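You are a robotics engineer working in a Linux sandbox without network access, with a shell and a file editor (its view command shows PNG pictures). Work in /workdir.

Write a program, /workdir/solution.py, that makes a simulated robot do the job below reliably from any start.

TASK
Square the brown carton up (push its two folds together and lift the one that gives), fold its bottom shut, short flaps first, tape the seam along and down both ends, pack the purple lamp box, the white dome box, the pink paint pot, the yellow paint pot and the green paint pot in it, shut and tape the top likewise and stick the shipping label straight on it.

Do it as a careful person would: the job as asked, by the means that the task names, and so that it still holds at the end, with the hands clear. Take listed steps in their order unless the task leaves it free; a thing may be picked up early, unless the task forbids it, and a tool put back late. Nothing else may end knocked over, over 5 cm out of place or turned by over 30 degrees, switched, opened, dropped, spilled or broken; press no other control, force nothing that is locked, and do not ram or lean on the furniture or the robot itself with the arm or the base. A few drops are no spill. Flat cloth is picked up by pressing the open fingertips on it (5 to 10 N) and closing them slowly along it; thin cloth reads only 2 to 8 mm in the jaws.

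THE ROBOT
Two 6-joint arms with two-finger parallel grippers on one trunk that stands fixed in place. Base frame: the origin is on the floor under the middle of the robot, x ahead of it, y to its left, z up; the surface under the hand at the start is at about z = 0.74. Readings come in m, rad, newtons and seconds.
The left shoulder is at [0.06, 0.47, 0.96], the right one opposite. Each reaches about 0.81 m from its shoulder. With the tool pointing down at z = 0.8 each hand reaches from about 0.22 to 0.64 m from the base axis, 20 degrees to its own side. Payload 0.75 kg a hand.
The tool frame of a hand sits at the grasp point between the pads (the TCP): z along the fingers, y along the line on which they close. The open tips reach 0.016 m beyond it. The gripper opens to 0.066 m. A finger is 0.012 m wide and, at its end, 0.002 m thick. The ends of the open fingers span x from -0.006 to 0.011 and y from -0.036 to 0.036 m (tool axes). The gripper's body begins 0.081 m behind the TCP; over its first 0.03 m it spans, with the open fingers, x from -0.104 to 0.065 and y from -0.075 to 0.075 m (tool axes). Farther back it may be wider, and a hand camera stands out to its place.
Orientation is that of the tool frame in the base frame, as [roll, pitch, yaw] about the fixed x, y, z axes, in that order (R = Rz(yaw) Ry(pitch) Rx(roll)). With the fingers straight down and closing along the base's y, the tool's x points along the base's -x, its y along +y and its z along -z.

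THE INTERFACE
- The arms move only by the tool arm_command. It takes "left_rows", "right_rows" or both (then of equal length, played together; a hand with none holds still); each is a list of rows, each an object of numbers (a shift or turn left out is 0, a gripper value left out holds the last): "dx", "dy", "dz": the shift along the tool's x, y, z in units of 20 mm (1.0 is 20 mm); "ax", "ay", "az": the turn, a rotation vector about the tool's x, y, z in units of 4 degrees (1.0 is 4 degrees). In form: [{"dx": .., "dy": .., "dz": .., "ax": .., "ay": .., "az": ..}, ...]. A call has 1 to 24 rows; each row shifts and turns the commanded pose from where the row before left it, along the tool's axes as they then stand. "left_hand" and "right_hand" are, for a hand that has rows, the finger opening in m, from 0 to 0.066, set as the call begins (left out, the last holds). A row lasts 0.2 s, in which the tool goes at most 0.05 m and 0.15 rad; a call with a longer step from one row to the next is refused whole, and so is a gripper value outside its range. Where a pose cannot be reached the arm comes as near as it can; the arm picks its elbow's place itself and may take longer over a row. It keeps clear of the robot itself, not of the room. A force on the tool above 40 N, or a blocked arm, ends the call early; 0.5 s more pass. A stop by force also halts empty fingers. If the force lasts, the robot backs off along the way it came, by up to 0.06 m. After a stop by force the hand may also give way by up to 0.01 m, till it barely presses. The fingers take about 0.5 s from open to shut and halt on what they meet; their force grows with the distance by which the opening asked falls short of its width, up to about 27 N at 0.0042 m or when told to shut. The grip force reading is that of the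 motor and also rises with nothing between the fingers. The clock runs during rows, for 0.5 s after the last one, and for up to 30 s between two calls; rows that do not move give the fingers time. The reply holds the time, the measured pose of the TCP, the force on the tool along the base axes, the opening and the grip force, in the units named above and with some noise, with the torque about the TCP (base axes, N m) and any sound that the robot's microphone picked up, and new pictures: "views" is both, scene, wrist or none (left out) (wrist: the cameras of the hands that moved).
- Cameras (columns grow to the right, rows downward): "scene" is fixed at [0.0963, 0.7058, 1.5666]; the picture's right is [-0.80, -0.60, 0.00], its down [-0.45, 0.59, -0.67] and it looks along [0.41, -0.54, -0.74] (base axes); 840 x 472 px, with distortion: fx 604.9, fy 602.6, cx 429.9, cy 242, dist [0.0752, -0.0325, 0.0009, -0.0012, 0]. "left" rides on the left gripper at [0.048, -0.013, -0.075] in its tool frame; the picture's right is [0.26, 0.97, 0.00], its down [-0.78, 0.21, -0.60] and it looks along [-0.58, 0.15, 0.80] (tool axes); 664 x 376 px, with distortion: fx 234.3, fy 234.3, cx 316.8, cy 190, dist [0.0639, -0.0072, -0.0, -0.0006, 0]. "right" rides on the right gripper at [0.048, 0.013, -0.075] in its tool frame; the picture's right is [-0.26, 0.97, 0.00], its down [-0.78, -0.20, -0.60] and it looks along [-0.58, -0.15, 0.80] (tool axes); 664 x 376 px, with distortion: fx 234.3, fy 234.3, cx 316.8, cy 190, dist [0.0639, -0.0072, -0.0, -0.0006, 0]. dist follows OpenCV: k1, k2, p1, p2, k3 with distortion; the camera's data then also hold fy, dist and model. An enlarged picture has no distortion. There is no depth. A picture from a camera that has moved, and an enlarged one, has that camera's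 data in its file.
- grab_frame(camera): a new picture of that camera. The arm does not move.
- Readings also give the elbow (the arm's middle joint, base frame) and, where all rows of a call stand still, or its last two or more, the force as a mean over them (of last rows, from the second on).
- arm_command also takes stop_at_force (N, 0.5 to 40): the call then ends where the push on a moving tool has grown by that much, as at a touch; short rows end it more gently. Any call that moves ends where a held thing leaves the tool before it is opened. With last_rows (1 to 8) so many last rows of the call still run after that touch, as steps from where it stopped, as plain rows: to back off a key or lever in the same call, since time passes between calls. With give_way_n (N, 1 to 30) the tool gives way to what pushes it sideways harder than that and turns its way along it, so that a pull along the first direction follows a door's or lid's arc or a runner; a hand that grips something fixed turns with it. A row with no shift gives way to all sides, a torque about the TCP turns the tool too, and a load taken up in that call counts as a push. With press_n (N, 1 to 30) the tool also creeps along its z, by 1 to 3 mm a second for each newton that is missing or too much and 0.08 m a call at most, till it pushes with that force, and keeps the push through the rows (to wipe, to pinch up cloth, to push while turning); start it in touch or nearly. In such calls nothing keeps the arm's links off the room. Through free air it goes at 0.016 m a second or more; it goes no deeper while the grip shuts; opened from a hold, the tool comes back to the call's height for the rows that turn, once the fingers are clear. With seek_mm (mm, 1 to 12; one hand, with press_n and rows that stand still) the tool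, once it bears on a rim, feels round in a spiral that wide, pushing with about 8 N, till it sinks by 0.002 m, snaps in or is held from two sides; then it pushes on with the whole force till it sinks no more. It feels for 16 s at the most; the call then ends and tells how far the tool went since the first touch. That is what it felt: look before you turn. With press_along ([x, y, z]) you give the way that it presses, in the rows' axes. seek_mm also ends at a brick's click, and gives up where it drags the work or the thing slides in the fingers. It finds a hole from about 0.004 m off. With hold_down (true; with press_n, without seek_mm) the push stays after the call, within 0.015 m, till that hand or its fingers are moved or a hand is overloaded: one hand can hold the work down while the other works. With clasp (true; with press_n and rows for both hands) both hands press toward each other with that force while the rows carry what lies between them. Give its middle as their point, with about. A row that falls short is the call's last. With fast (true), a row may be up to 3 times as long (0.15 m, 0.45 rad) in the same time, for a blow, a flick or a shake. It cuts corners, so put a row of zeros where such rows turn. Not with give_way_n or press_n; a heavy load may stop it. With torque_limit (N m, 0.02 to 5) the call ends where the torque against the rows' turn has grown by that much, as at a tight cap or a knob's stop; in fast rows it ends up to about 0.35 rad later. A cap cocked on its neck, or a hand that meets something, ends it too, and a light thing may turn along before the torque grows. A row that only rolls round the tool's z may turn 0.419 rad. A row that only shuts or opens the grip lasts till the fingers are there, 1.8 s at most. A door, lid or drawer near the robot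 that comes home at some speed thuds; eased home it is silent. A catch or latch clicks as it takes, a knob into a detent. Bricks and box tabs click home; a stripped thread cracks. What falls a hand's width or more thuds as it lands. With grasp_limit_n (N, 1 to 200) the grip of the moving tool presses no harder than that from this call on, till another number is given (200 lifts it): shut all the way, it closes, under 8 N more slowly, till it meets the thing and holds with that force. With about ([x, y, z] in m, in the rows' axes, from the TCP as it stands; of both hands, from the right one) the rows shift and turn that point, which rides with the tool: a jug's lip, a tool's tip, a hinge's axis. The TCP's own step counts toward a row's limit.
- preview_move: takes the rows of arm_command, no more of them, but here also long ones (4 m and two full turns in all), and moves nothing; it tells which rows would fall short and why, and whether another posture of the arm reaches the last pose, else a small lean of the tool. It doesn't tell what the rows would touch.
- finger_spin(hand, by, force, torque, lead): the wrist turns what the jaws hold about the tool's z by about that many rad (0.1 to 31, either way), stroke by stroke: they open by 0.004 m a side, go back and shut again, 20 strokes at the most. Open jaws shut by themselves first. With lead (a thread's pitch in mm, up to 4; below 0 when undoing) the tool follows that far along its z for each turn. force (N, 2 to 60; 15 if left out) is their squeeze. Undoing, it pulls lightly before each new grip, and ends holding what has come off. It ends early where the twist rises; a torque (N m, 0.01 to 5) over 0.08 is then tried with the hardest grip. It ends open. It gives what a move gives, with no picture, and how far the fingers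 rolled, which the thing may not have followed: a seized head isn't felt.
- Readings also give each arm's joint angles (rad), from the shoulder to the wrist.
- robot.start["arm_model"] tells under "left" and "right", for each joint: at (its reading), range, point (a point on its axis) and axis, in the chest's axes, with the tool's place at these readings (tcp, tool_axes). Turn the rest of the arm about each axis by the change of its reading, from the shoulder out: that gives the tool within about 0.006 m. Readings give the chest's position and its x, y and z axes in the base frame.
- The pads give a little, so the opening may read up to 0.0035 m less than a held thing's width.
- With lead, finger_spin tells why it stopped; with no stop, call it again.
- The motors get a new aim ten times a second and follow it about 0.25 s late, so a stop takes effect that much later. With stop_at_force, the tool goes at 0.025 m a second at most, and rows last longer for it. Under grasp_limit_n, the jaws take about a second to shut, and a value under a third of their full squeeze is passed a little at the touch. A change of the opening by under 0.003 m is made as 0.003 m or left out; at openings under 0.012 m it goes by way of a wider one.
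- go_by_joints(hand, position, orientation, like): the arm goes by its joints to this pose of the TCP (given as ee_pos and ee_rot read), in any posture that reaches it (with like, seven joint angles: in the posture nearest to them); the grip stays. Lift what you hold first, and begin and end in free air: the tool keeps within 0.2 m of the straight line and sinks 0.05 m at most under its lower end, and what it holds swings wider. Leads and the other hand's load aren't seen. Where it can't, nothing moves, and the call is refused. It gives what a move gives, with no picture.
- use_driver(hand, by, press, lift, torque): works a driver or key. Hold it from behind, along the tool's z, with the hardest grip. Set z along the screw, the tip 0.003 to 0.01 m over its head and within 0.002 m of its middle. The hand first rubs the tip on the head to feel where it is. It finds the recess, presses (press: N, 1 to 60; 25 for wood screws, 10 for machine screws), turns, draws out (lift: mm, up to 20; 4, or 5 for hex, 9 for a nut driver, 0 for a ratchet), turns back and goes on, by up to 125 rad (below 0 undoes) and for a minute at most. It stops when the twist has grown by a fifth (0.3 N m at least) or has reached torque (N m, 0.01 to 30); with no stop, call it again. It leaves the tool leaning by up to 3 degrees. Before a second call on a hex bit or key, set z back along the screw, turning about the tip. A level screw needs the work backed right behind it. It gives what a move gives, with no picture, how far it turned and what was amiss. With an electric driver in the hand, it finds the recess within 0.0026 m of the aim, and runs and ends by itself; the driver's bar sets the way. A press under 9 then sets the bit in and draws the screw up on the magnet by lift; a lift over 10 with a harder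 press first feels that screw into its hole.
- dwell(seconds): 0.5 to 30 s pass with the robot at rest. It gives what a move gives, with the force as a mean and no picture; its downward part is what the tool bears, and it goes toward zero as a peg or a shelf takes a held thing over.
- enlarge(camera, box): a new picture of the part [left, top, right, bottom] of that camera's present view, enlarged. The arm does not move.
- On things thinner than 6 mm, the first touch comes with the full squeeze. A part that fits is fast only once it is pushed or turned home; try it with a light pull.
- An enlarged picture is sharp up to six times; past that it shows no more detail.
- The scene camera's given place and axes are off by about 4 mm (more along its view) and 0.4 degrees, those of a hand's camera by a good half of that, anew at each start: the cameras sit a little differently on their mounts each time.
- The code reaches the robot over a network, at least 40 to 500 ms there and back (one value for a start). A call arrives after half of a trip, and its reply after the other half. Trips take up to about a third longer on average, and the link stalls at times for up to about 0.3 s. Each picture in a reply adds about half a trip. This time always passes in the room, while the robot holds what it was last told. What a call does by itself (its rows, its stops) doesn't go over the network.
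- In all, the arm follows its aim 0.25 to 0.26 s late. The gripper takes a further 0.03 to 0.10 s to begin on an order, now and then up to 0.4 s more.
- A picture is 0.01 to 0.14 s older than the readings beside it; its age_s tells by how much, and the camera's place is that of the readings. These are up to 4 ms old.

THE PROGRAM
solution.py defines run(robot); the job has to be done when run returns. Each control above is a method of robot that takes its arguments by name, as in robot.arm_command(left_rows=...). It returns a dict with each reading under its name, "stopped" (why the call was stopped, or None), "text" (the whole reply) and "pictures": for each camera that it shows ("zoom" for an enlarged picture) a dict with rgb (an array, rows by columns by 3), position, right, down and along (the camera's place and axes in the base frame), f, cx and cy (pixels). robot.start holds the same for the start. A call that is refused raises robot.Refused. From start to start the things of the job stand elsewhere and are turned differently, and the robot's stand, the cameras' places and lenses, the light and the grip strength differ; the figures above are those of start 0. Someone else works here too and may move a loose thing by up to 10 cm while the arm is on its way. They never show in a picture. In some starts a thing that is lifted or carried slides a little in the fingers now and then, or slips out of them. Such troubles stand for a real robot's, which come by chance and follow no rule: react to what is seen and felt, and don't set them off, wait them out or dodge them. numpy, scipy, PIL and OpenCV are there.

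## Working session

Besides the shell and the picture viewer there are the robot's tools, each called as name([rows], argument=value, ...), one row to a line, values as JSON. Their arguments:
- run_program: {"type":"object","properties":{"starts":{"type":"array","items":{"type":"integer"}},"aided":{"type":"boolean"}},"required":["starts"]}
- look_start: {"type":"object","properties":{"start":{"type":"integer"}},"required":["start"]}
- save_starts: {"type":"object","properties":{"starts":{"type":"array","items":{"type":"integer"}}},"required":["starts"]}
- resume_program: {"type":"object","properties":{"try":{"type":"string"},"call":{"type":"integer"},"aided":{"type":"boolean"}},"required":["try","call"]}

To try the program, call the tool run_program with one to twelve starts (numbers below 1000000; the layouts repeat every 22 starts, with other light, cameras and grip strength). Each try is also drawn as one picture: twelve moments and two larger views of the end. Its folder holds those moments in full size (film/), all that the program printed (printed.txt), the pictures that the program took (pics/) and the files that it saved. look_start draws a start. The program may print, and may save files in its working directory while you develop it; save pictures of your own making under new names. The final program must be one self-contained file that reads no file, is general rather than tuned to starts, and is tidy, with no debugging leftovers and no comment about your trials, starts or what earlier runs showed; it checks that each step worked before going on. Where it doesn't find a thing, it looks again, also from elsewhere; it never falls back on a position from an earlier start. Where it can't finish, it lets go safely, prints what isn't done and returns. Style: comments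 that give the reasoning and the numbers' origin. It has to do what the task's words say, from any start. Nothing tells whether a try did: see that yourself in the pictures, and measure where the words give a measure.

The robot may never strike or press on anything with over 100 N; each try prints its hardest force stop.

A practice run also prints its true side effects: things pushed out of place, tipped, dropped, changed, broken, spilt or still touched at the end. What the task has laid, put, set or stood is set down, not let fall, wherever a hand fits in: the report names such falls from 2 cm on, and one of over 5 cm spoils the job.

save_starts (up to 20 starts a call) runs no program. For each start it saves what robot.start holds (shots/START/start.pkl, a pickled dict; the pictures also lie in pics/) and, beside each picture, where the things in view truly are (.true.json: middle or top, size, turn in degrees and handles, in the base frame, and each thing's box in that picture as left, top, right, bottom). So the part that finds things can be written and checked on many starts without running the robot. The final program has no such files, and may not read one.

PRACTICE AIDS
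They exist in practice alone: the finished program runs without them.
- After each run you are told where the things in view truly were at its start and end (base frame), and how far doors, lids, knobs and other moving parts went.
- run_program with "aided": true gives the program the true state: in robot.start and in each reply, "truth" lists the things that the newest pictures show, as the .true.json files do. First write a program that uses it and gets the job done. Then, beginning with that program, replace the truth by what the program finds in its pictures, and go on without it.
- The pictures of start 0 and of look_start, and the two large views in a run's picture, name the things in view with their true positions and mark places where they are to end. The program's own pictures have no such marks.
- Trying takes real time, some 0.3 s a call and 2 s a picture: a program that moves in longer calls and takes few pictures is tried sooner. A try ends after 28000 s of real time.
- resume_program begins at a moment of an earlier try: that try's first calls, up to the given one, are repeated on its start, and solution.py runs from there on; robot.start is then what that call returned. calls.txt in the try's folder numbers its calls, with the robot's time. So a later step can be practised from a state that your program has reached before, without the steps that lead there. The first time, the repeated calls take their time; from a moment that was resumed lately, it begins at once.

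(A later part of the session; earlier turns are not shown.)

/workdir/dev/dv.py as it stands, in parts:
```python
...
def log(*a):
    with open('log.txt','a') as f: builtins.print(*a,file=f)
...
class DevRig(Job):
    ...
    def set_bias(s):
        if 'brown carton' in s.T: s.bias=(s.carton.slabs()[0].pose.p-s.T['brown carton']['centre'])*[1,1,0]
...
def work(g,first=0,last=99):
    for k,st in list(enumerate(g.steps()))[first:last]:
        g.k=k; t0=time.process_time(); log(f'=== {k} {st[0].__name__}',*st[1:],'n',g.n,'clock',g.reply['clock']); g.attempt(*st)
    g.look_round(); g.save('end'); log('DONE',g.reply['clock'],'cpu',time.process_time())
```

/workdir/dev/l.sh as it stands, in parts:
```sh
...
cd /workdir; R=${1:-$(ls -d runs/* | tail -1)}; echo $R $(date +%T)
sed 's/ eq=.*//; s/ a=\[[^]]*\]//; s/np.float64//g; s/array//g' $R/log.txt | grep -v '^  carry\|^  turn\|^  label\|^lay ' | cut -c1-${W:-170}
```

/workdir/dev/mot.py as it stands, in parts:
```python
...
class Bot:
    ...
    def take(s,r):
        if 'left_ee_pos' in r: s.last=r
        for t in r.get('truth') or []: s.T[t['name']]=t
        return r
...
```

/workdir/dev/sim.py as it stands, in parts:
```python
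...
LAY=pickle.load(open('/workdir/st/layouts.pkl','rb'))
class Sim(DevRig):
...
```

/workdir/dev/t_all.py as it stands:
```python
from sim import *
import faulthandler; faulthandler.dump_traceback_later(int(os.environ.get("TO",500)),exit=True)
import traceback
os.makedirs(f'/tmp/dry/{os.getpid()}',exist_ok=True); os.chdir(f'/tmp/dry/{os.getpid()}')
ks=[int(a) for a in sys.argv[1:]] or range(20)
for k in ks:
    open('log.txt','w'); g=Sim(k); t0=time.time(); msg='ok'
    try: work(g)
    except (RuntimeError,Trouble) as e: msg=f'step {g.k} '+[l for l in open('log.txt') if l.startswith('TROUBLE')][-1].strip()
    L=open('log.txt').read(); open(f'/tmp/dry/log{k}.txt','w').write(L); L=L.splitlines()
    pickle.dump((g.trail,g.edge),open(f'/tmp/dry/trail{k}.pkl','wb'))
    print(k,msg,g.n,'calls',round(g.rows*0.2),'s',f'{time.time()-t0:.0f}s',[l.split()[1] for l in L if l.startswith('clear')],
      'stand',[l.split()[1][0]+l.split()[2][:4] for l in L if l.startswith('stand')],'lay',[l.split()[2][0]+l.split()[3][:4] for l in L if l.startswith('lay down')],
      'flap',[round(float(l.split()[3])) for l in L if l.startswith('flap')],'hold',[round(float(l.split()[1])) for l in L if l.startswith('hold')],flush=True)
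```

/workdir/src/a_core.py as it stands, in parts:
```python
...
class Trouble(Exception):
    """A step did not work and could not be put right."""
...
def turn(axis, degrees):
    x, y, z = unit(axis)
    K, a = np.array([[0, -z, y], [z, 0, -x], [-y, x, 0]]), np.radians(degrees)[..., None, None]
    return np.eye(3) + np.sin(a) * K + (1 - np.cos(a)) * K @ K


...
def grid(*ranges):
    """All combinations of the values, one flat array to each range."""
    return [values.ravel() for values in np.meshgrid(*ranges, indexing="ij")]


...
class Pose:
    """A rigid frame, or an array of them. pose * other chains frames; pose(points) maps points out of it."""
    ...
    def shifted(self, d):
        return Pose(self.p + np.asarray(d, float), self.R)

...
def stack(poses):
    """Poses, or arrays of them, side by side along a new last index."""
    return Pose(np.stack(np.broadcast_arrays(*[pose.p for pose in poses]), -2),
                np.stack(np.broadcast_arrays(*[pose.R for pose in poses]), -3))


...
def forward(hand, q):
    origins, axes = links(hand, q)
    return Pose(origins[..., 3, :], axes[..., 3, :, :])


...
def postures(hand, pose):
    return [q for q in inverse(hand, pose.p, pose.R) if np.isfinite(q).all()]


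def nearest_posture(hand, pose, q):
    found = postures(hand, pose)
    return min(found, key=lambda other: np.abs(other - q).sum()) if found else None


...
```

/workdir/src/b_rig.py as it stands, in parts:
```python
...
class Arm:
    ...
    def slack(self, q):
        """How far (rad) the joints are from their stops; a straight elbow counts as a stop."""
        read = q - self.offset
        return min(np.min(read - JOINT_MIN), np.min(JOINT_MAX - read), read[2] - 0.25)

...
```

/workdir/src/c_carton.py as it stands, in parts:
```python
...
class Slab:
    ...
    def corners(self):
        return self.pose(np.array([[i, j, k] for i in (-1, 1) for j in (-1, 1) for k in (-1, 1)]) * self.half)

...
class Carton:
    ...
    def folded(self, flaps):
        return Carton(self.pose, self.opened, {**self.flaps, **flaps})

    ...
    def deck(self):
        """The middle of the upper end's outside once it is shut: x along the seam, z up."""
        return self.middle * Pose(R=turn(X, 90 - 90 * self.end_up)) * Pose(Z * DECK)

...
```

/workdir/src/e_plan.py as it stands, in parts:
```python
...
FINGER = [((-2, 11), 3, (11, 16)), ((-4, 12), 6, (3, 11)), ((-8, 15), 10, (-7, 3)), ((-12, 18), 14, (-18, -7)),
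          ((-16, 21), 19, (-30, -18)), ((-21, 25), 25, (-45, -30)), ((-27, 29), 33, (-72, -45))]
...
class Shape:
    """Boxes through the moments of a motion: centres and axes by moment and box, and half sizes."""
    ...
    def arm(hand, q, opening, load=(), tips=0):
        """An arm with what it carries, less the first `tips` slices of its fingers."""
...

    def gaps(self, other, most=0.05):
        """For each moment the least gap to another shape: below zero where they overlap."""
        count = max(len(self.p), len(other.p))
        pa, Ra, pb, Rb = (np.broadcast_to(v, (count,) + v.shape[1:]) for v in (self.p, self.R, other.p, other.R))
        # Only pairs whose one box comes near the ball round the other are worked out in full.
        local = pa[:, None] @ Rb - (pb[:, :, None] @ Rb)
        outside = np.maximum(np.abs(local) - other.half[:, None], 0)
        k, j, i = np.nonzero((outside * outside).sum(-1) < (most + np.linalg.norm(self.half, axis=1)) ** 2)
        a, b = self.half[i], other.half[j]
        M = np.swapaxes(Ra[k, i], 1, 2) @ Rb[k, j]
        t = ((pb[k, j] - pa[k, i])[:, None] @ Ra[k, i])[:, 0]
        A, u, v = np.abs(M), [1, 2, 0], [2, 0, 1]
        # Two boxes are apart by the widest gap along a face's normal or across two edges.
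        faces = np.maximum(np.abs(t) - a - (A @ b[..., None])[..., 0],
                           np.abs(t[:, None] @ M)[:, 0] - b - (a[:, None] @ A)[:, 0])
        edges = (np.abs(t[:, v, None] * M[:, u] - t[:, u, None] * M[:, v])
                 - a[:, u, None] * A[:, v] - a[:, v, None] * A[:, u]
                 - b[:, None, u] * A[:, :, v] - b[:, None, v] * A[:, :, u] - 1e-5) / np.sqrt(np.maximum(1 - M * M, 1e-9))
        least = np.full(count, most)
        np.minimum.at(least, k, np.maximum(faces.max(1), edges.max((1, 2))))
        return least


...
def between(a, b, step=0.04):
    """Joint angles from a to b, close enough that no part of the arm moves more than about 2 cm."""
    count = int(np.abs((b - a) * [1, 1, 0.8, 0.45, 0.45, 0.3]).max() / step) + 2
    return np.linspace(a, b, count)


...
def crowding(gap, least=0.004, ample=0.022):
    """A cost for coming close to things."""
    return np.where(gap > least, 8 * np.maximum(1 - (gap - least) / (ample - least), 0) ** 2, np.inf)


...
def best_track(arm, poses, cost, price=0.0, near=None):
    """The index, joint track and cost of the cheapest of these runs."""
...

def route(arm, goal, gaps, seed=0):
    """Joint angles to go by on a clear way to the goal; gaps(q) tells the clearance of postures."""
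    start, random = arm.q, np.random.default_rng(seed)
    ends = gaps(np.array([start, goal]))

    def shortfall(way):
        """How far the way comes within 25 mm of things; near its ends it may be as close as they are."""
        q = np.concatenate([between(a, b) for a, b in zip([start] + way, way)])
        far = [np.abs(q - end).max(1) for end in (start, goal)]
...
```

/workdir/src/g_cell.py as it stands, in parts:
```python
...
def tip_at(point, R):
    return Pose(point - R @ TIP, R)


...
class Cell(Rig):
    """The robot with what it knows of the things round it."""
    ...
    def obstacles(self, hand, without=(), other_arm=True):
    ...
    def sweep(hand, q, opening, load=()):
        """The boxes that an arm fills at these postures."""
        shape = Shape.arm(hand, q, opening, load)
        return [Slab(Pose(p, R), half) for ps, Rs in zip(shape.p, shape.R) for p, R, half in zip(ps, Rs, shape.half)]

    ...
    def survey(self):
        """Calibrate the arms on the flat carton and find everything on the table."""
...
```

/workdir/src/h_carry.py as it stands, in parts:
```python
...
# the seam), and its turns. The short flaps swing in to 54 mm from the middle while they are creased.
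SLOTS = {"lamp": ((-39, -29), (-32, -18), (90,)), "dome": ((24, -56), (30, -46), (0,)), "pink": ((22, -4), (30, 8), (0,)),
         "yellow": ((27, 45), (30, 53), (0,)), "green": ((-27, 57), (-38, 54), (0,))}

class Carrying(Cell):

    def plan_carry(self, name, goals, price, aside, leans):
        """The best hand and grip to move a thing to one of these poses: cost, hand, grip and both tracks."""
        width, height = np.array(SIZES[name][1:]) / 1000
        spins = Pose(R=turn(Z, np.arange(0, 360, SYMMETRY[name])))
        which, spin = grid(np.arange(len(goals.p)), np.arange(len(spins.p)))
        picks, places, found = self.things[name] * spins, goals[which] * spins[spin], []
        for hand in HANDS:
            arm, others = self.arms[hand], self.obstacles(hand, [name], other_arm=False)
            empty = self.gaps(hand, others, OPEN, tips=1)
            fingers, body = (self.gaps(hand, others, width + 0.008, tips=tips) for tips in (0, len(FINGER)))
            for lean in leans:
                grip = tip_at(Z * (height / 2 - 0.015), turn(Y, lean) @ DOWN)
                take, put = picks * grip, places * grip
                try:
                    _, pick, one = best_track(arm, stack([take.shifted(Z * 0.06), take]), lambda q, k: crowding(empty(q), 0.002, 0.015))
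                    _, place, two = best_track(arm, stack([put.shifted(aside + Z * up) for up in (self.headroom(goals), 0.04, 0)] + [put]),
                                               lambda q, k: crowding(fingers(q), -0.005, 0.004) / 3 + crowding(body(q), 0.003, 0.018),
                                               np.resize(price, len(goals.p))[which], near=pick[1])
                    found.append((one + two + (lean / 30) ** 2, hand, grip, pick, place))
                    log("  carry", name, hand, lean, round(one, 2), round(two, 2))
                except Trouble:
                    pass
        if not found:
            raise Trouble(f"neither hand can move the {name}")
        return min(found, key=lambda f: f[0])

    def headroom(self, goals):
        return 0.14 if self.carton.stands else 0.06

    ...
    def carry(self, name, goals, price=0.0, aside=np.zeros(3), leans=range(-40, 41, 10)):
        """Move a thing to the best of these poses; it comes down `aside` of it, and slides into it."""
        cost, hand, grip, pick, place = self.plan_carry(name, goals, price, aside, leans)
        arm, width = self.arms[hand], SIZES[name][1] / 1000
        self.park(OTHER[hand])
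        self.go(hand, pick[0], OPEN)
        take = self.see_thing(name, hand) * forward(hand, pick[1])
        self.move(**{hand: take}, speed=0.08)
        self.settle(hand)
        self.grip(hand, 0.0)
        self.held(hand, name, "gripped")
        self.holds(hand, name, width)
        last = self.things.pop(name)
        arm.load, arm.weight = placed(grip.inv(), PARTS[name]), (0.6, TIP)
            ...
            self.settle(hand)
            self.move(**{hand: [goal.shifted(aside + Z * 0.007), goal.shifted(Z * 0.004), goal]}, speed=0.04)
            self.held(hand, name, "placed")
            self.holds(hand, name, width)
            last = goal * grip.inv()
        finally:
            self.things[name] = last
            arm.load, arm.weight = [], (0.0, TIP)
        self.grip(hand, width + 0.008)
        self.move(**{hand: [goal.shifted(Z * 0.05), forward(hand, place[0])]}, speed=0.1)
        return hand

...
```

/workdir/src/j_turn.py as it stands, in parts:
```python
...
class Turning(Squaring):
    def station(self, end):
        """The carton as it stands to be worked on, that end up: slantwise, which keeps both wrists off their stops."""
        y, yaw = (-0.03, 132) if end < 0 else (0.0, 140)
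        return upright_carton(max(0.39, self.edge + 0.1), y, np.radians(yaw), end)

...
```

```bash
cd /workdir && python3 - <<'EOF'
p='src/e_plan.py'; s=open(p).read()
s=s.replace('''    def gaps(self, other, most=0.05):
        """For each moment the least gap to another shape: below zero where they overlap."""
        count = max(len(self.p), len(other.p))
''','''    def during(self, moments):
        return Shape(self.p[moments], self.R[moments], self.half) if len(self.p) > 1 else self

    def gaps(self, other, most=0.05):
        """For each moment the least gap to another shape: below zero where they overlap."""
        count, batch = max(len(self.p), len(other.p)), 1 + 100000 // (len(self.half) * len(other.half))
        if count > batch:             # in batches, to spare memory
            return np.concatenate([self.during(slice(i, i + batch)).gaps(other.during(slice(i, i + batch)), most)
                                   for i in range(0, count, batch)])
''')
open(p,'w').write(s)
EOF
cd dev; python3 -c "
from sim import *
for k in range(20):
    print(k,' '.join(f'{n[0]}({p[0][0]:.2f},{p[0][1]:+.2f})' for n,p in LAY[k]['things'].items() if n in ITEMS), 'lamp yaw',round(np.degrees(np.arctan2(LAY[k]['things']['lamp'][1][1,0],LAY[k]['things']['lamp'][1][0,0]))))
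"
cat > t_pack.py <<'EOF'
from sim import *
g=Sim(11); g.things={}
def cost(name,hand,x,y,dx,dy,yaws):
    width,height=np.array(SIZES[name][1:])/1000; deck=g.carton.deck
    goals=deck*Pose((x/1000,y/1000,2*BOARD-2*DECK+height/2),turn(Z,np.array(yaws))); aside=deck.R@vec(dx-x,dy-y,0)/1000
    spins=Pose(R=turn(Z,np.arange(0,360,SYMMETRY[name]))); which,spin=grid(np.arange(len(goals.p)),np.arange(len(spins.p))); places=goals[which]*spins[spin]
    others=g.obstacles(hand,[name],other_arm=False); fingers,body=(g.gaps(hand,others,width+0.008,tips=t) for t in (0,len(FINGER))); out=[]
    for lean in range(-40,41,10):
        grip=tip_at(Z*(height/2-0.015),turn(Y,lean)@DOWN); put=places*grip
        try:
            i,tr,c=best_track(g.arms[hand],stack([put.shifted(aside+Z*up) for up in (0.14,0.04,0)]+[put]),lambda q,k:crowding(fingers(q),-0.005,0.004)/3+crowding(body(q),0.003,0.018))
            out.append((round(c,1),lean,round(fingers(tr).min()*1000),round(body(tr).min()*1000)))
        except Trouble: pass
    g.things[name]=goals[0]
    return min(out) if out else None
if __name__=='__main__':
  for edge in (0.29,0.335):
    g.edge=edge; g.carton=g.station(1).folded({(w,1):-43 for w in LONG_WALLS})
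    for sx,sy in ((1,1),(1,-1),(-1,1),(-1,-1)):
        g.things={}
        print(edge,sx,sy,[(n[0],[cost(n,h,sx*a[0],sy*a[1],sx*b[0],sy*b[1],yw) for h in HANDS]) for n,(a,b,yw) in SLOTS.items()])
EOF
python3 t_pack.py | sed 's/np.float64//g; s/[()]//g'
```

```text
0 l(0.37,-0.30) d(0.50,-0.53) p(0.33,+0.24) y(0.51,+0.51) g(0.38,+0.38) lamp yaw -73
1 l(0.28,-0.25) d(0.34,-0.59) p(0.44,+0.36) y(0.31,+0.26) g(0.40,+0.45) lamp yaw 82
2 l(0.31,-0.34) d(0.30,-0.58) p(0.45,+0.31) y(0.28,+0.48) g(0.38,+0.21) lamp yaw -106
3 l(0.39,-0.33) d(0.40,-0.56) p(0.46,+0.24) y(0.45,+0.36) g(0.38,+0.27) lamp yaw -62
4 l(0.35,-0.34) d(0.39,-0.49) p(0.40,+0.33) y(0.55,+0.42) g(0.44,+0.52) lamp yaw 105
5 l(0.29,-0.36) d(0.39,-0.52) p(0.37,+0.33) y(0.46,+0.50) g(0.29,+0.19) lamp yaw -103
6 l(0.39,-0.45) d(0.57,-0.62) p(0.46,+0.23) y(0.40,+0.33) g(0.51,+0.34) lamp yaw -90
7 l(0.37,-0.21) d(0.34,-0.34) p(0.38,+0.58) y(0.39,+0.40) g(0.44,+0.50) lamp yaw -107
8 l(0.32,-0.29) d(0.46,-0.52) p(0.43,+0.34) y(0.48,+0.42) g(0.34,+0.27) lamp yaw 105
9 l(0.34,-0.39) d(0.39,-0.65) p(0.35,+0.18) y(0.31,+0.32) g(0.52,+0.42) lamp yaw -90
10 l(0.36,-0.36) d(0.38,-0.57) p(0.36,+0.31) y(0.47,+0.30) g(0.48,+0.44) lamp yaw -86
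11 l(0.45,-0.48) d(0.31,-0.42) p(0.40,+0.25) y(0.43,+0.35) g(0.46,+0.49) lamp yaw 147
12 l(0.32,-0.39) d(0.32,-0.55) p(0.36,+0.16) y(0.49,+0.25) g(0.40,+0.37) lamp yaw -79
13 l(0.32,-0.31) d(0.28,-0.45) p(0.29,+0.42) y(0.45,+0.47) g(0.41,+0.39) lamp yaw -86
14 l(0.37,-0.37) d(0.41,-0.52) p(0.55,+0.37) y(0.48,+0.19) g(0.49,+0.47) lamp yaw 80
15 l(0.33,-0.25) d(0.44,-0.53) p(0.34,+0.17) y(0.33,+0.07) g(0.54,+0.45) lamp yaw 129
16 l(0.35,-0.27) d(0.37,-0.40) p(0.57,+0.55) y(0.43,+0.55) g(0.37,+0.34) lamp yaw -84
17 l(0.33,-0.26) d(0.37,-0.46) p(0.45,+0.56) y(0.34,+0.41) g(0.36,+0.49) lamp yaw -95
18 l(0.35,-0.52) d(0.46,-0.47) p(0.39,+0.47) y(0.40,+0.28) g(0.43,+0.38) lamp yaw -151
19 l(0.35,-0.33) d(0.41,-0.51) p(0.46,+0.30) y(0.49,+0.60) g(0.41,+0.40) lamp yaw -85
0.29 1 1 ['l', [None, 7.1, -20, 4, 4], 'd', [1.3, -20, 5, 13, 1.0, -30, 5, 13], 'p', [2.6, 0, -4, 12, 3.2, 0, -4, 12], 'y', [0.5, -30, 7, 18, 5.8, 10, 6, 6], 'g', [None, 10.5, 10, -4, 3]]
0.29 1 -1 ['l', [None, None], 'd', [1.2, -30, 5, 13, 8.2, 10, 4, 4], 'p', [2.5, 0, -4, 12, 3.3, -10, 6, 9], 'y', [0.9, -20, 11, 16, 0.1, -30, 7, 18], 'g', [None, None]]
0.29 -1 1 ['l', [7.5, -20, 4, 4, 7.2, -20, 4, 4], 'd', [None, 1.0, -30, 5, 13], 'p', [None, 3.0, 0, -4, 12], 'y', [0.6, -30, 4, 19, 5.5, 10, 6, 6], 'g', [10.2, 10, -4, 3, 10.8, 10, -4, 3]]
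0.29 -1 -1 ['l', [7.1, -20, 4, 4, None], 'd', [None, 7.9, 10, 4, 4], 'p', [7.4, -10, -1, 5, 3.2, -10, 6, 9], 'y', [1.6, -30, 4, 19, 0.1, -30, 7, 18], 'g', [10.1, 10, -4, 3, None]]
0.335 1 1 ['l', [None, 7.6, -20, 4, 4], 'd', [2.4, -20, 5, 13, 1.1, -40, 2, 13], 'p', [3.9, -10, 6, 9, 6.3, -10, -4, 7], 'y', [1.6, -30, 7, 18, None], 'g', [None, None]]
0.335 1 -1 ['l', [None, None], 'd', [1.9, -30, 5, 13, None], 'p', [3.6, 0, -4, 12, None], 'y', [2.2, -20, 10, 13, 0.5, -30, 7, 18], 'g', [None, None]]
0.335 -1 1 ['l', [8.7, -10, 3, 3, 7.6, -20, 4, 4], 'd', [None, 1.1, -40, 2, 13], 'p', [None, 6.1, -10, -4, 7], 'y', [2.0, -30, -1, 21, None], 'g', [10.9, 10, -4, 3, None]]
0.335 -1 -1 ['l', [7.6, -20, 4, 4, None], 'd', [None, None], 'p', [None, 4.6, -10, 6, 9], 'y', [4.7, -30, -4, 11, 0.5, -30, 7, 18], 'g', [10.7, 10, -4, 3, None]]
```

```bash
cd /workdir && python3 - <<'EOF'
p='src/h_carry.py'; s=open(p).read()
a=s.index('SLOTS = {'); b=s.index('class Carrying')
s=s[:a]+'''SLOTS = {"lamp": ((-36, -30), (-29, -20), (90,)), "dome": ((24, -57), (29, -47), (0,)), "pink": ((18, -6), (26, 6), (0,)),
         "yellow": ((26, 42), (29, 53), (0,)), "green": ((-27, 58), (-32, 54), (0,))}
GRIP_DEPTH = 0.013                # the fingertips go this far below a thing's top; higher up the fingers are thick


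'''+s[b:]
s=s.replace("height / 2 - 0.015","height / 2 - GRIP_DEPTH")
open(p,'w').write(s)
p='dev/t_pack.py'; s=open(p).read()
s=s.replace("height/2-0.015","height/2-GRIP_DEPTH").replace("for h in HANDS]","for h in (['right'] if n in('lamp','dome') else ['left'])]").replace("range(-40,41,10)","range(-40,41,5)")
open(p,'w').write(s)
EOF
cd dev; python3 t_pack.py | sed 's/np.float64//g; s/[()]//g'
```

```text
0.29 1 1 ['l', [4.4, -20, 7, 7], 'd', [0.6, -35, 2, 14], 'p', [1.1, -5, 3, 13], 'y', [0.4, -25, 10, 18], 'g', [1.7, -30, -2, 19]]
0.29 1 -1 ['l', [None], 'd', [7.6, 10, 5, 5], 'p', [1.1, -5, 3, 13], 'y', [0.8, -20, 12, 17], 'g', [2.2, -30, -2, 19]]
0.29 -1 1 ['l', [4.5, -20, 7, 7], 'd', [0.6, -35, 2, 14], 'p', [7.4, -10, -4, 7], 'y', [0.6, -30, 1, 19], 'g', [3.1, -20, -4, 11]]
0.29 -1 -1 ['l', [None], 'd', [7.2, 10, 5, 5], 'p', [5.3, -10, -1, 7], 'y', [1.0, -30, 1, 19], 'g', [3.2, -20, -4, 11]]
0.335 1 1 ['l', [4.9, -20, 7, 7], 'd', [0.8, -40, 2, 14], 'p', [2.4, -5, 3, 13], 'y', [1.4, -30, 7, 14], 'g', [2.5, -30, -2, 19]]
0.335 1 -1 ['l', [None], 'd', [None], 'p', [2.2, -5, -2, 13], 'y', [2.1, -20, 7, 14], 'g', [9.7, -35, -4, 4]]
0.335 -1 1 ['l', [5.0, -20, 7, 7], 'd', [0.8, -40, 2, 14], 'p', [None], 'y', [1.3, -30, 1, 19], 'g', [3.8, -20, -4, 11]]
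0.335 -1 -1 ['l', [None], 'd', [None], 'p', [None], 'y', [3.4, -30, -3, 13], 'g', [4.2, -20, -4, 11]]
```

```bash
cd /workdir/dev && (TO=570 OMP_NUM_THREADS=1 python3 t_all.py 0 1 2 3 4 5 6 7 > /tmp/a.txt 2>&1 & TO=570 OMP_NUM_THREADS=1 python3 t_all.py 8 9 10 12 14 15 16 17 > /tmp/b.txt 2>&1; wait; cat /tmp/a.txt /tmp/b.txt | grep -v '^Trouble' | sed "s/'//g" | cut -c1-220)
```

```text
0 step 1 TROUBLE 46 no clear way was found for the left arm stand_up:112 go:94 route:194 46 calls 77 s 7s [lamp, pink] stand [l2.28] lay [] flap [] hold []
1 ok 299 calls 547 s 61s [yellow, lamp] stand [l1.53, l0.32] lay [l2.27] flap [8, 7, 1, 1, 1, 2, 1, 2, 1, 2] hold [1, 1, 0, 1, 1, 1, 0, 0, 0]
2 ok 307 calls 610 s 61s [lamp, green] stand [l6.29, l0.32] lay [l2.27] flap [8, 7, 1, 1, 1, 2, 1, 2, 1, 2] hold [1, 1, 0, 1, 1, 1, 0, 0, 0]
3 ok 324 calls 592 s 59s [lamp, green, pink] stand [l2.23, l0.26] lay [l2.17] flap [8, 8, 1, 0, 1, 3, 1, 2, 1, 3] hold [1, 1, 0, 0, 1, 1, 0, 0, 0]
4 ok 296 calls 593 s 66s [lamp] stand [l6.20, l0.32] lay [l2.27] flap [8, 7, 1, 1, 1, 2, 1, 2, 1, 2] hold [1, 1, 0, 1, 1, 1, 0, 0, 0]
5 ok 307 calls 610 s 62s [green] stand [l6.37, l0.32] lay [l2.27] flap [8, 7, 1, 1, 1, 2, 1, 2, 1, 2] hold [1, 1, 0, 1, 1, 1, 0, 0, 0]
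6 ok 284 calls 530 s 56s [pink] stand [l1.68, l0.26] lay [l2.17] flap [8, 8, 1, 0, 1, 3, 1, 2, 1, 3] hold [1, 1, 0, 0, 1, 1, 0, 0, 0]
7 ok 300 calls 615 s 62s [lamp] stand [l1.36, l0.25] lay [l2.22] flap [8, 7, 1, 1, 1, 3, 1, 2, 1, 2] hold [1, 1, 0, 0, 1, 1, 0, 0, 0]
8 ok 300 calls 607 s 62s [lamp, green] stand [l6.26, l0.32] lay [l2.27] flap [8, 7, 1, 1, 1, 2, 1, 2, 1, 2] hold [1, 1, 0, 1, 1, 1, 0, 0, 0]
9 ok 321 calls 623 s 62s [lamp, pink] stand [l6.40, l0.64] lay [l2.73] flap [8, 7, 1, 1, 1, 2, 1, 2, 1, 2] hold [1, 1, 0, 0, 1, 1, 0, 0, 0]
10 ok 302 calls 584 s 54s [] stand [l1.92, l0.29] lay [l2.18] flap [8, 8, 1, 0, 2, 3, 1, 2, 1, 3] hold [1, 1, 0, 0, 1, 1, 0, 0, 0]
12 ok 323 calls 640 s 70s [yellow, pink] stand [l6.29, l0.32] lay [l2.27] flap [8, 7, 1, 1, 1, 2, 1, 2, 1, 2] hold [1, 1, 0, 1, 1, 1, 0, 0, 0]
14 ok 297 calls 546 s 59s [lamp, yellow] stand [l6.54, l0.25] lay [l2.18] flap [8, 8, 1, 0, 1, 3, 1, 2, 1, 3] hold [1, 1, 0, 0, 1, 1, 0, 0, 0]
15 step 1 TROUBLE 52 no clear way was found for the left arm stand_up:112 go:94 route:194 52 calls 87 s 8s [lamp, pink, yellow] stand [l1.19] lay [] flap [] hold []
16 ok 292 calls 564 s 57s [lamp] stand [l6.15, l0.32] lay [l2.27] flap [8, 7, 1, 1, 1, 2, 1, 2, 1, 2] hold [1, 1, 0, 1, 1, 1, 0, 0, 0]
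17 ok 297 calls 587 s 61s [lamp] stand [l2.00, l0.32] lay [l2.27] flap [8, 7, 1, 1, 1, 2, 1, 2, 1, 2] hold [1, 1, 0, 1, 1, 1, 0, 0, 0]
```

```bash
cd /workdir && python3 - <<'EOF'
p='src/e_plan.py'; s=open(p).read()
a=s.index('def route(')
s=s[:a]+'''RANDOM = np.random.default_rng(0)


def route(arm, goal, gaps):
    """Joint angles to go by on a clear way to the goal; gaps(q) tells the clearance of postures."""
    start = arm.q
    ends = gaps(np.array([start, goal]))

    def shortfall(way):
        """How far the way comes within 25 mm of things; near its ends it may be as close as they are."""
        q = np.concatenate([between(a, b) for a, b in zip([start] + way, way)])
        far = [np.abs(q - end).max(1) for end in (start, goal)]
        wanted = np.min([np.full(len(q), 0.025)] + [gap - 0.002 + 0.06 * d for gap, d in zip(ends, far)], axis=0)
        return np.max(wanted - gaps(q))

    def above(q):
        """No further stop, or one straight above this end of the way."""
        raised = [nearest_posture(arm.hand, forward(arm.hand, q).shifted(Z * up), q) for up in (0.06, 0.12)]
        return [[]] + [[up] for up in raised if up is not None and arm.slack(up) > 0.1 and np.abs(up - q).max() < 0.9]

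    best, stops = (shortfall([goal]), [goal]), [(head, tail) for head in above(start) for tail in above(goal)]
    for spread in (0.1, 0.25, 0.4, 0.6, 0.8, 1.0, 0.5, 0.7):
        if best[0] <= 0 or (best[0] < 0.008 and spread > 0.5):
            break
        ways = []
        for shares in [[0.5], [0.15, 0.85]] * 40:
            head, tail = stops[RANDOM.integers(len(stops))]
            a, b = (head or [start])[0], (tail or [goal])[0]
            # Ways round things mostly lead over them, with the upper arm leaning back.
            shift = (RANDOM.normal(size=6) * [0.6, 0.5, 0.6, 0.8, 0.8, 0.5] - [0, 0.5, 0.3, 0, 0, 0]) * spread
            vias = [a + (b - a) * t + shift + RANDOM.normal(size=6) * 0.25 * spread for t in shares]
            if min(map(arm.slack, vias)) > 0.1 and gaps(np.array(vias)).min() > 0.03:
                ways.append(head + vias + tail + [goal])
        ways.sort(key=lambda way: np.linalg.norm(np.diff([start] + way, axis=0), axis=1).sum())
        for way in ways[:25]:
            best = min(best, (shortfall(way), way), key=lambda tried: tried[0])
            if best[0] <= 0:
                break
    if best[0] > 0.015:
        raise Trouble(f"no clear way was found for the {arm.hand} arm")
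    log("route", round(best[0], 3), len(best[1])) if best[0] > 0.004 else None
    return best[1]
'''
open(p,'w').write(s)
EOF
cd dev; cat > t_ws.py <<'EOF'
from sim import *
import glob
P={}
for f in glob.glob('/tmp/dry/trail*.pkl'):
    trail,edge=pickle.load(open(f,'rb'))
    for k,h,q,w,load in trail:
        if k in (0,8,9,10,11,12): continue
        if k in (4,15) and h=='right' and forward(h,q).p[1]<-0.2 and forward(h,q).R[2,2]<-0.8: continue
        for s in Cell.sweep(h,q,w,load):
            c=s.corners(); c=c[c[:,2]<0.795]
            if len(c): P.setdefault((k,h),[]).append(c)
for k in sorted(P):
    c=np.concatenate(P[k]); print(k,np.round(c.min(0),3),np.round(c.max(0),3))
EOF
(TO=570 OMP_NUM_THREADS=1 python3 t_all.py 0 13 > /tmp/a.txt 2>&1 & TO=570 OMP_NUM_THREADS=1 python3 t_all.py 15 19 > /tmp/b.txt 2>&1; wait; cat /tmp/a.txt /tmp/b.txt | grep -v '^Trouble' | sed "s/'//g" | cut -c1-220); grep -h route /tmp/dry/log{0,13,15,19}.txt; python3 t_ws.py
```

```text
0 ok 331 calls 647 s 70s [lamp, pink] stand [l2.28, l0.25] lay [l2.20] flap [8, 8, 1, 1, 1, 3, 1, 2, 1, 3] hold [1, 1, 0, 0, 1, 1, 0, 0, 0]
13 ok 309 calls 614 s 70s [lamp] stand [l6.16, l0.32] lay [l2.27] flap [8, 7, 1, 1, 1, 2, 1, 2, 1, 2] hold [1, 1, 0, 1, 1, 1, 0, 0, 0]
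15 ok 316 calls 626 s 71s [lamp, pink, yellow] stand [l1.19, l0.32] lay [l2.27] flap [8, 7, 1, 1, 1, 2, 1, 2, 1, 2] hold [1, 1, 0, 1, 1, 1, 0, 0, 0]
19 step 8 TROUBLE 140 neither hand can move the lamp pack:110 carry:51 plan_carry:38 140 calls 288 s 43s [] stand [l6.19, l0.32] lay [l2.27] flap [8, 7, 1, 1, 1, 2] hold [1, 1, 0, 1]
route 0.012 4
route 0.006 2
route 0.005 4
route 0.005 3
route 0.004 4
route 0.005 2
route 0.005 4
(4, 'right') [ 0.553 -0.462  0.775] [ 0.733 -0.197  0.795]
(5, 'left') [0.257 0.089 0.755] [0.446 0.266 0.795]
(15, 'right') [ 0.244 -0.605  0.738] [0.76  0.13  0.795]
(16, 'left') [0.251 0.191 0.782] [0.463 0.396 0.795]
```

```bash
cd /workdir/dev; cat > t1.py <<'EOF'
from sim import *
for k in range(20):
    g=Sim(k); o=[]
    for name in ITEMS:
        h='right' if name in('lamp','dome') else 'left'; width,height=np.array(SIZES[name][1:])/1000
        others=g.obstacles(h,[name,'carton'],other_arm=False); picks=g.things[name]*Pose(R=turn(Z,np.arange(0,360,SYMMETRY[name]))); r=''
        for lean in (-40,-30,-20,-10,0):
          c='-'
          for op,ch in ((width+0.012,'n'),(OPEN,'W')):
            empty=g.gaps(h,others,op,tips=1); take=picks*tip_at(Z*(height/2-GRIP_DEPTH),turn(Y,lean)@DOWN)
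            try: _,tr,one=best_track(g.arms[h],stack([take.shifted(Z*0.06),take]),lambda q,k:crowding(empty(q),0.002,0.015)); c=ch if one<3 else ('*' if c=='-' else c)
            except Trouble: pass
          r+=c
        o.append(name[0]+':'+r)
    print(k,*o)
EOF
python3 t1.py
```

```text
0 l:WWWWW d:WWWWW p:WWWWW y:WWWWW g:WWWWW
1 l:WWWWW d:WWWWW p:WWWWW y:WWWWW g:WWWWW
2 l:WWWWW d:WWWWW p:WWWWW y:WWWWW g:WWWWW
3 l:WWWWW d:WWWWW p:WWWWW y:WWWWW g:WWWWW
4 l:WWWWW d:WWWWW p:WWWWW y:WWWWW g:WWWWW
5 l:*nWWW d:WWWWW p:WWWWW y:WWWWW g:WWWWW
6 l:WWWWW d:WWWWW p:WWWWW y:WWWWW g:WWWWW
7 l:WWWWW d:WWWWW p:WWWWW y:WWWWW g:WWWWW
8 l:WWWWW d:WWWWW p:WWWWW y:WWWWW g:WWWWW
9 l:WWWWW d:WWWWW p:WWWWW y:WWWWW g:WWWWW
10 l:WWWWW d:WWWWW p:WWWWW y:WWWW* g:WWWWW
11 l:WWWWW d:WWWWW p:WWWWW y:WWWWW g:WWWWW
12 l:WWWWW d:WWWWW p:WWWWW y:WWWWW g:WWWWW
13 l:WWWWW d:WWWWW p:WWWWW y:WWWWW g:WWWWW
14 l:WWWWW d:WWWWW p:WWWWW y:WWWWW g:WWWWW
15 l:WWWWW d:WWWWW p:WWWWW y:WWWWW g:WWWWW
16 l:WWWWW d:WWWWW p:WWWWW y:WWWWW g:WWWWW
17 l:WWWWW d:WWWWW p:WWWWW y:WWWWW g:WWWWW
18 l:WWWWW d:WWWWW p:WWWWW y:WWWWW g:WWWWW
19 l:nnnn* d:WWWWW p:WWWWW y:WWWWW g:WWWWW
```

```bash
cd /workdir && python3 - <<'EOF'
p='src/h_carry.py'; s=open(p).read()
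a=s.index('    def plan_carry'); b=s.index('    def headroom')
s=s[:a]+'''    def plan_carry(self, name, goals, price, aside, leans):
        """The best hand, opening and grip to move a thing to one of these poses, and the tracks at both ends."""
        width, height = np.array(SIZES[name][1:]) / 1000
        spins = Pose(R=turn(Z, np.arange(0, 360, SYMMETRY[name])))
        which, spin = grid(np.arange(len(goals.p)), np.arange(len(spins.p)))
        picks, places, found = self.things[name] * spins, goals[which] * spins[spin], []
        for hand in HANDS:
            arm, others = self.arms[hand], self.obstacles(hand, [name], other_arm=False)
            fingers, body = (self.gaps(hand, others, width + 0.006, tips=tips) for tips in (0, len(FINGER)))
            for lean, play in zip(*grid(leans, [0.02, 0.01])):
                grip, opening = tip_at(Z * (height / 2 - GRIP_DEPTH), turn(Y, lean) @ DOWN), min(width + play, OPEN)
                take, put, empty = picks * grip, places * grip, self.gaps(hand, others, opening, tips=1)
                try:
                    _, pick, one = best_track(arm, stack([take.shifted(Z * 0.06), take]), lambda q, k: crowding(empty(q), 0.001, 0.012))
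                    _, place, two = best_track(arm, stack([put.shifted(aside + Z * up) for up in (self.headroom(), 0.04, 0)] + [put]),
                                               lambda q, k: crowding(fingers(q), -0.005, 0.004) / 3 + crowding(body(q), 0.002, 0.016),
                                               np.resize(price, len(goals.p))[which], near=pick[1])
                    found.append((one + two + (lean / 30) ** 2 - 200 * play, hand, opening, grip, pick, place))
                    log("  carry", name, hand, lean, round(one, 2), round(two, 2))
                except Trouble:
                    pass
        if not found:
            raise Trouble(f"neither hand can move the {name}")
        return min(found, key=lambda f: f[0])[1:]

'''+s[b:]
s=s.replace("def headroom(self, goals):","def headroom(self):")
s=s.replace("cost, hand, grip, pick, place = self.plan_carry","hand, opening, grip, pick, place = self.plan_carry")
s=s.replace("self.go(hand, pick[0], OPEN)","self.go(hand, pick[0], opening)")
s=s.replace("self.grip(hand, width + 0.008)","self.grip(hand, width + 0.007)")
open(p,'w').write(s)
EOF
cat > solution.py <<'EOF'
import sys; sys.path.insert(0,'/workdir/dev')
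from dv import *
@guarded
def run(robot):
    g=DevRig(robot)
    g.survey(); g.set_bias(); log('bias',g.bias,g.edge); work(g)
EOF
cat > dev/s.sh <<'EOF'
#!/bin/bash
# one-screen summary of runs: s.sh 070
cd /workdir; for R in runs/$1_*; do echo "## $R $(grep -c . $R/log.txt) $(grep '^===' $R/log.txt | tail -1) $(grep DONE $R/log.txt)"; awk '/^===/{s=$2" "$3} /TROUBLE|Error|ROUND/{print "   ["s"]",$0}' $R/log.txt | sed 's/np.float64//g' | cut -c1-${W:-170} | uniq | head -${N:-8}; done
EOF
chmod +x dev/s.sh; cd dev; TO=200 python3 t_all.py 19 | cut -c1-100
```

```text
19 ok 296 calls 596 s 66s [] stand ['l6.19', 'l0.32'] lay ['l2.27'] flap [8, 7, 1, 1, 1, 2, 1, 2, 1,
```

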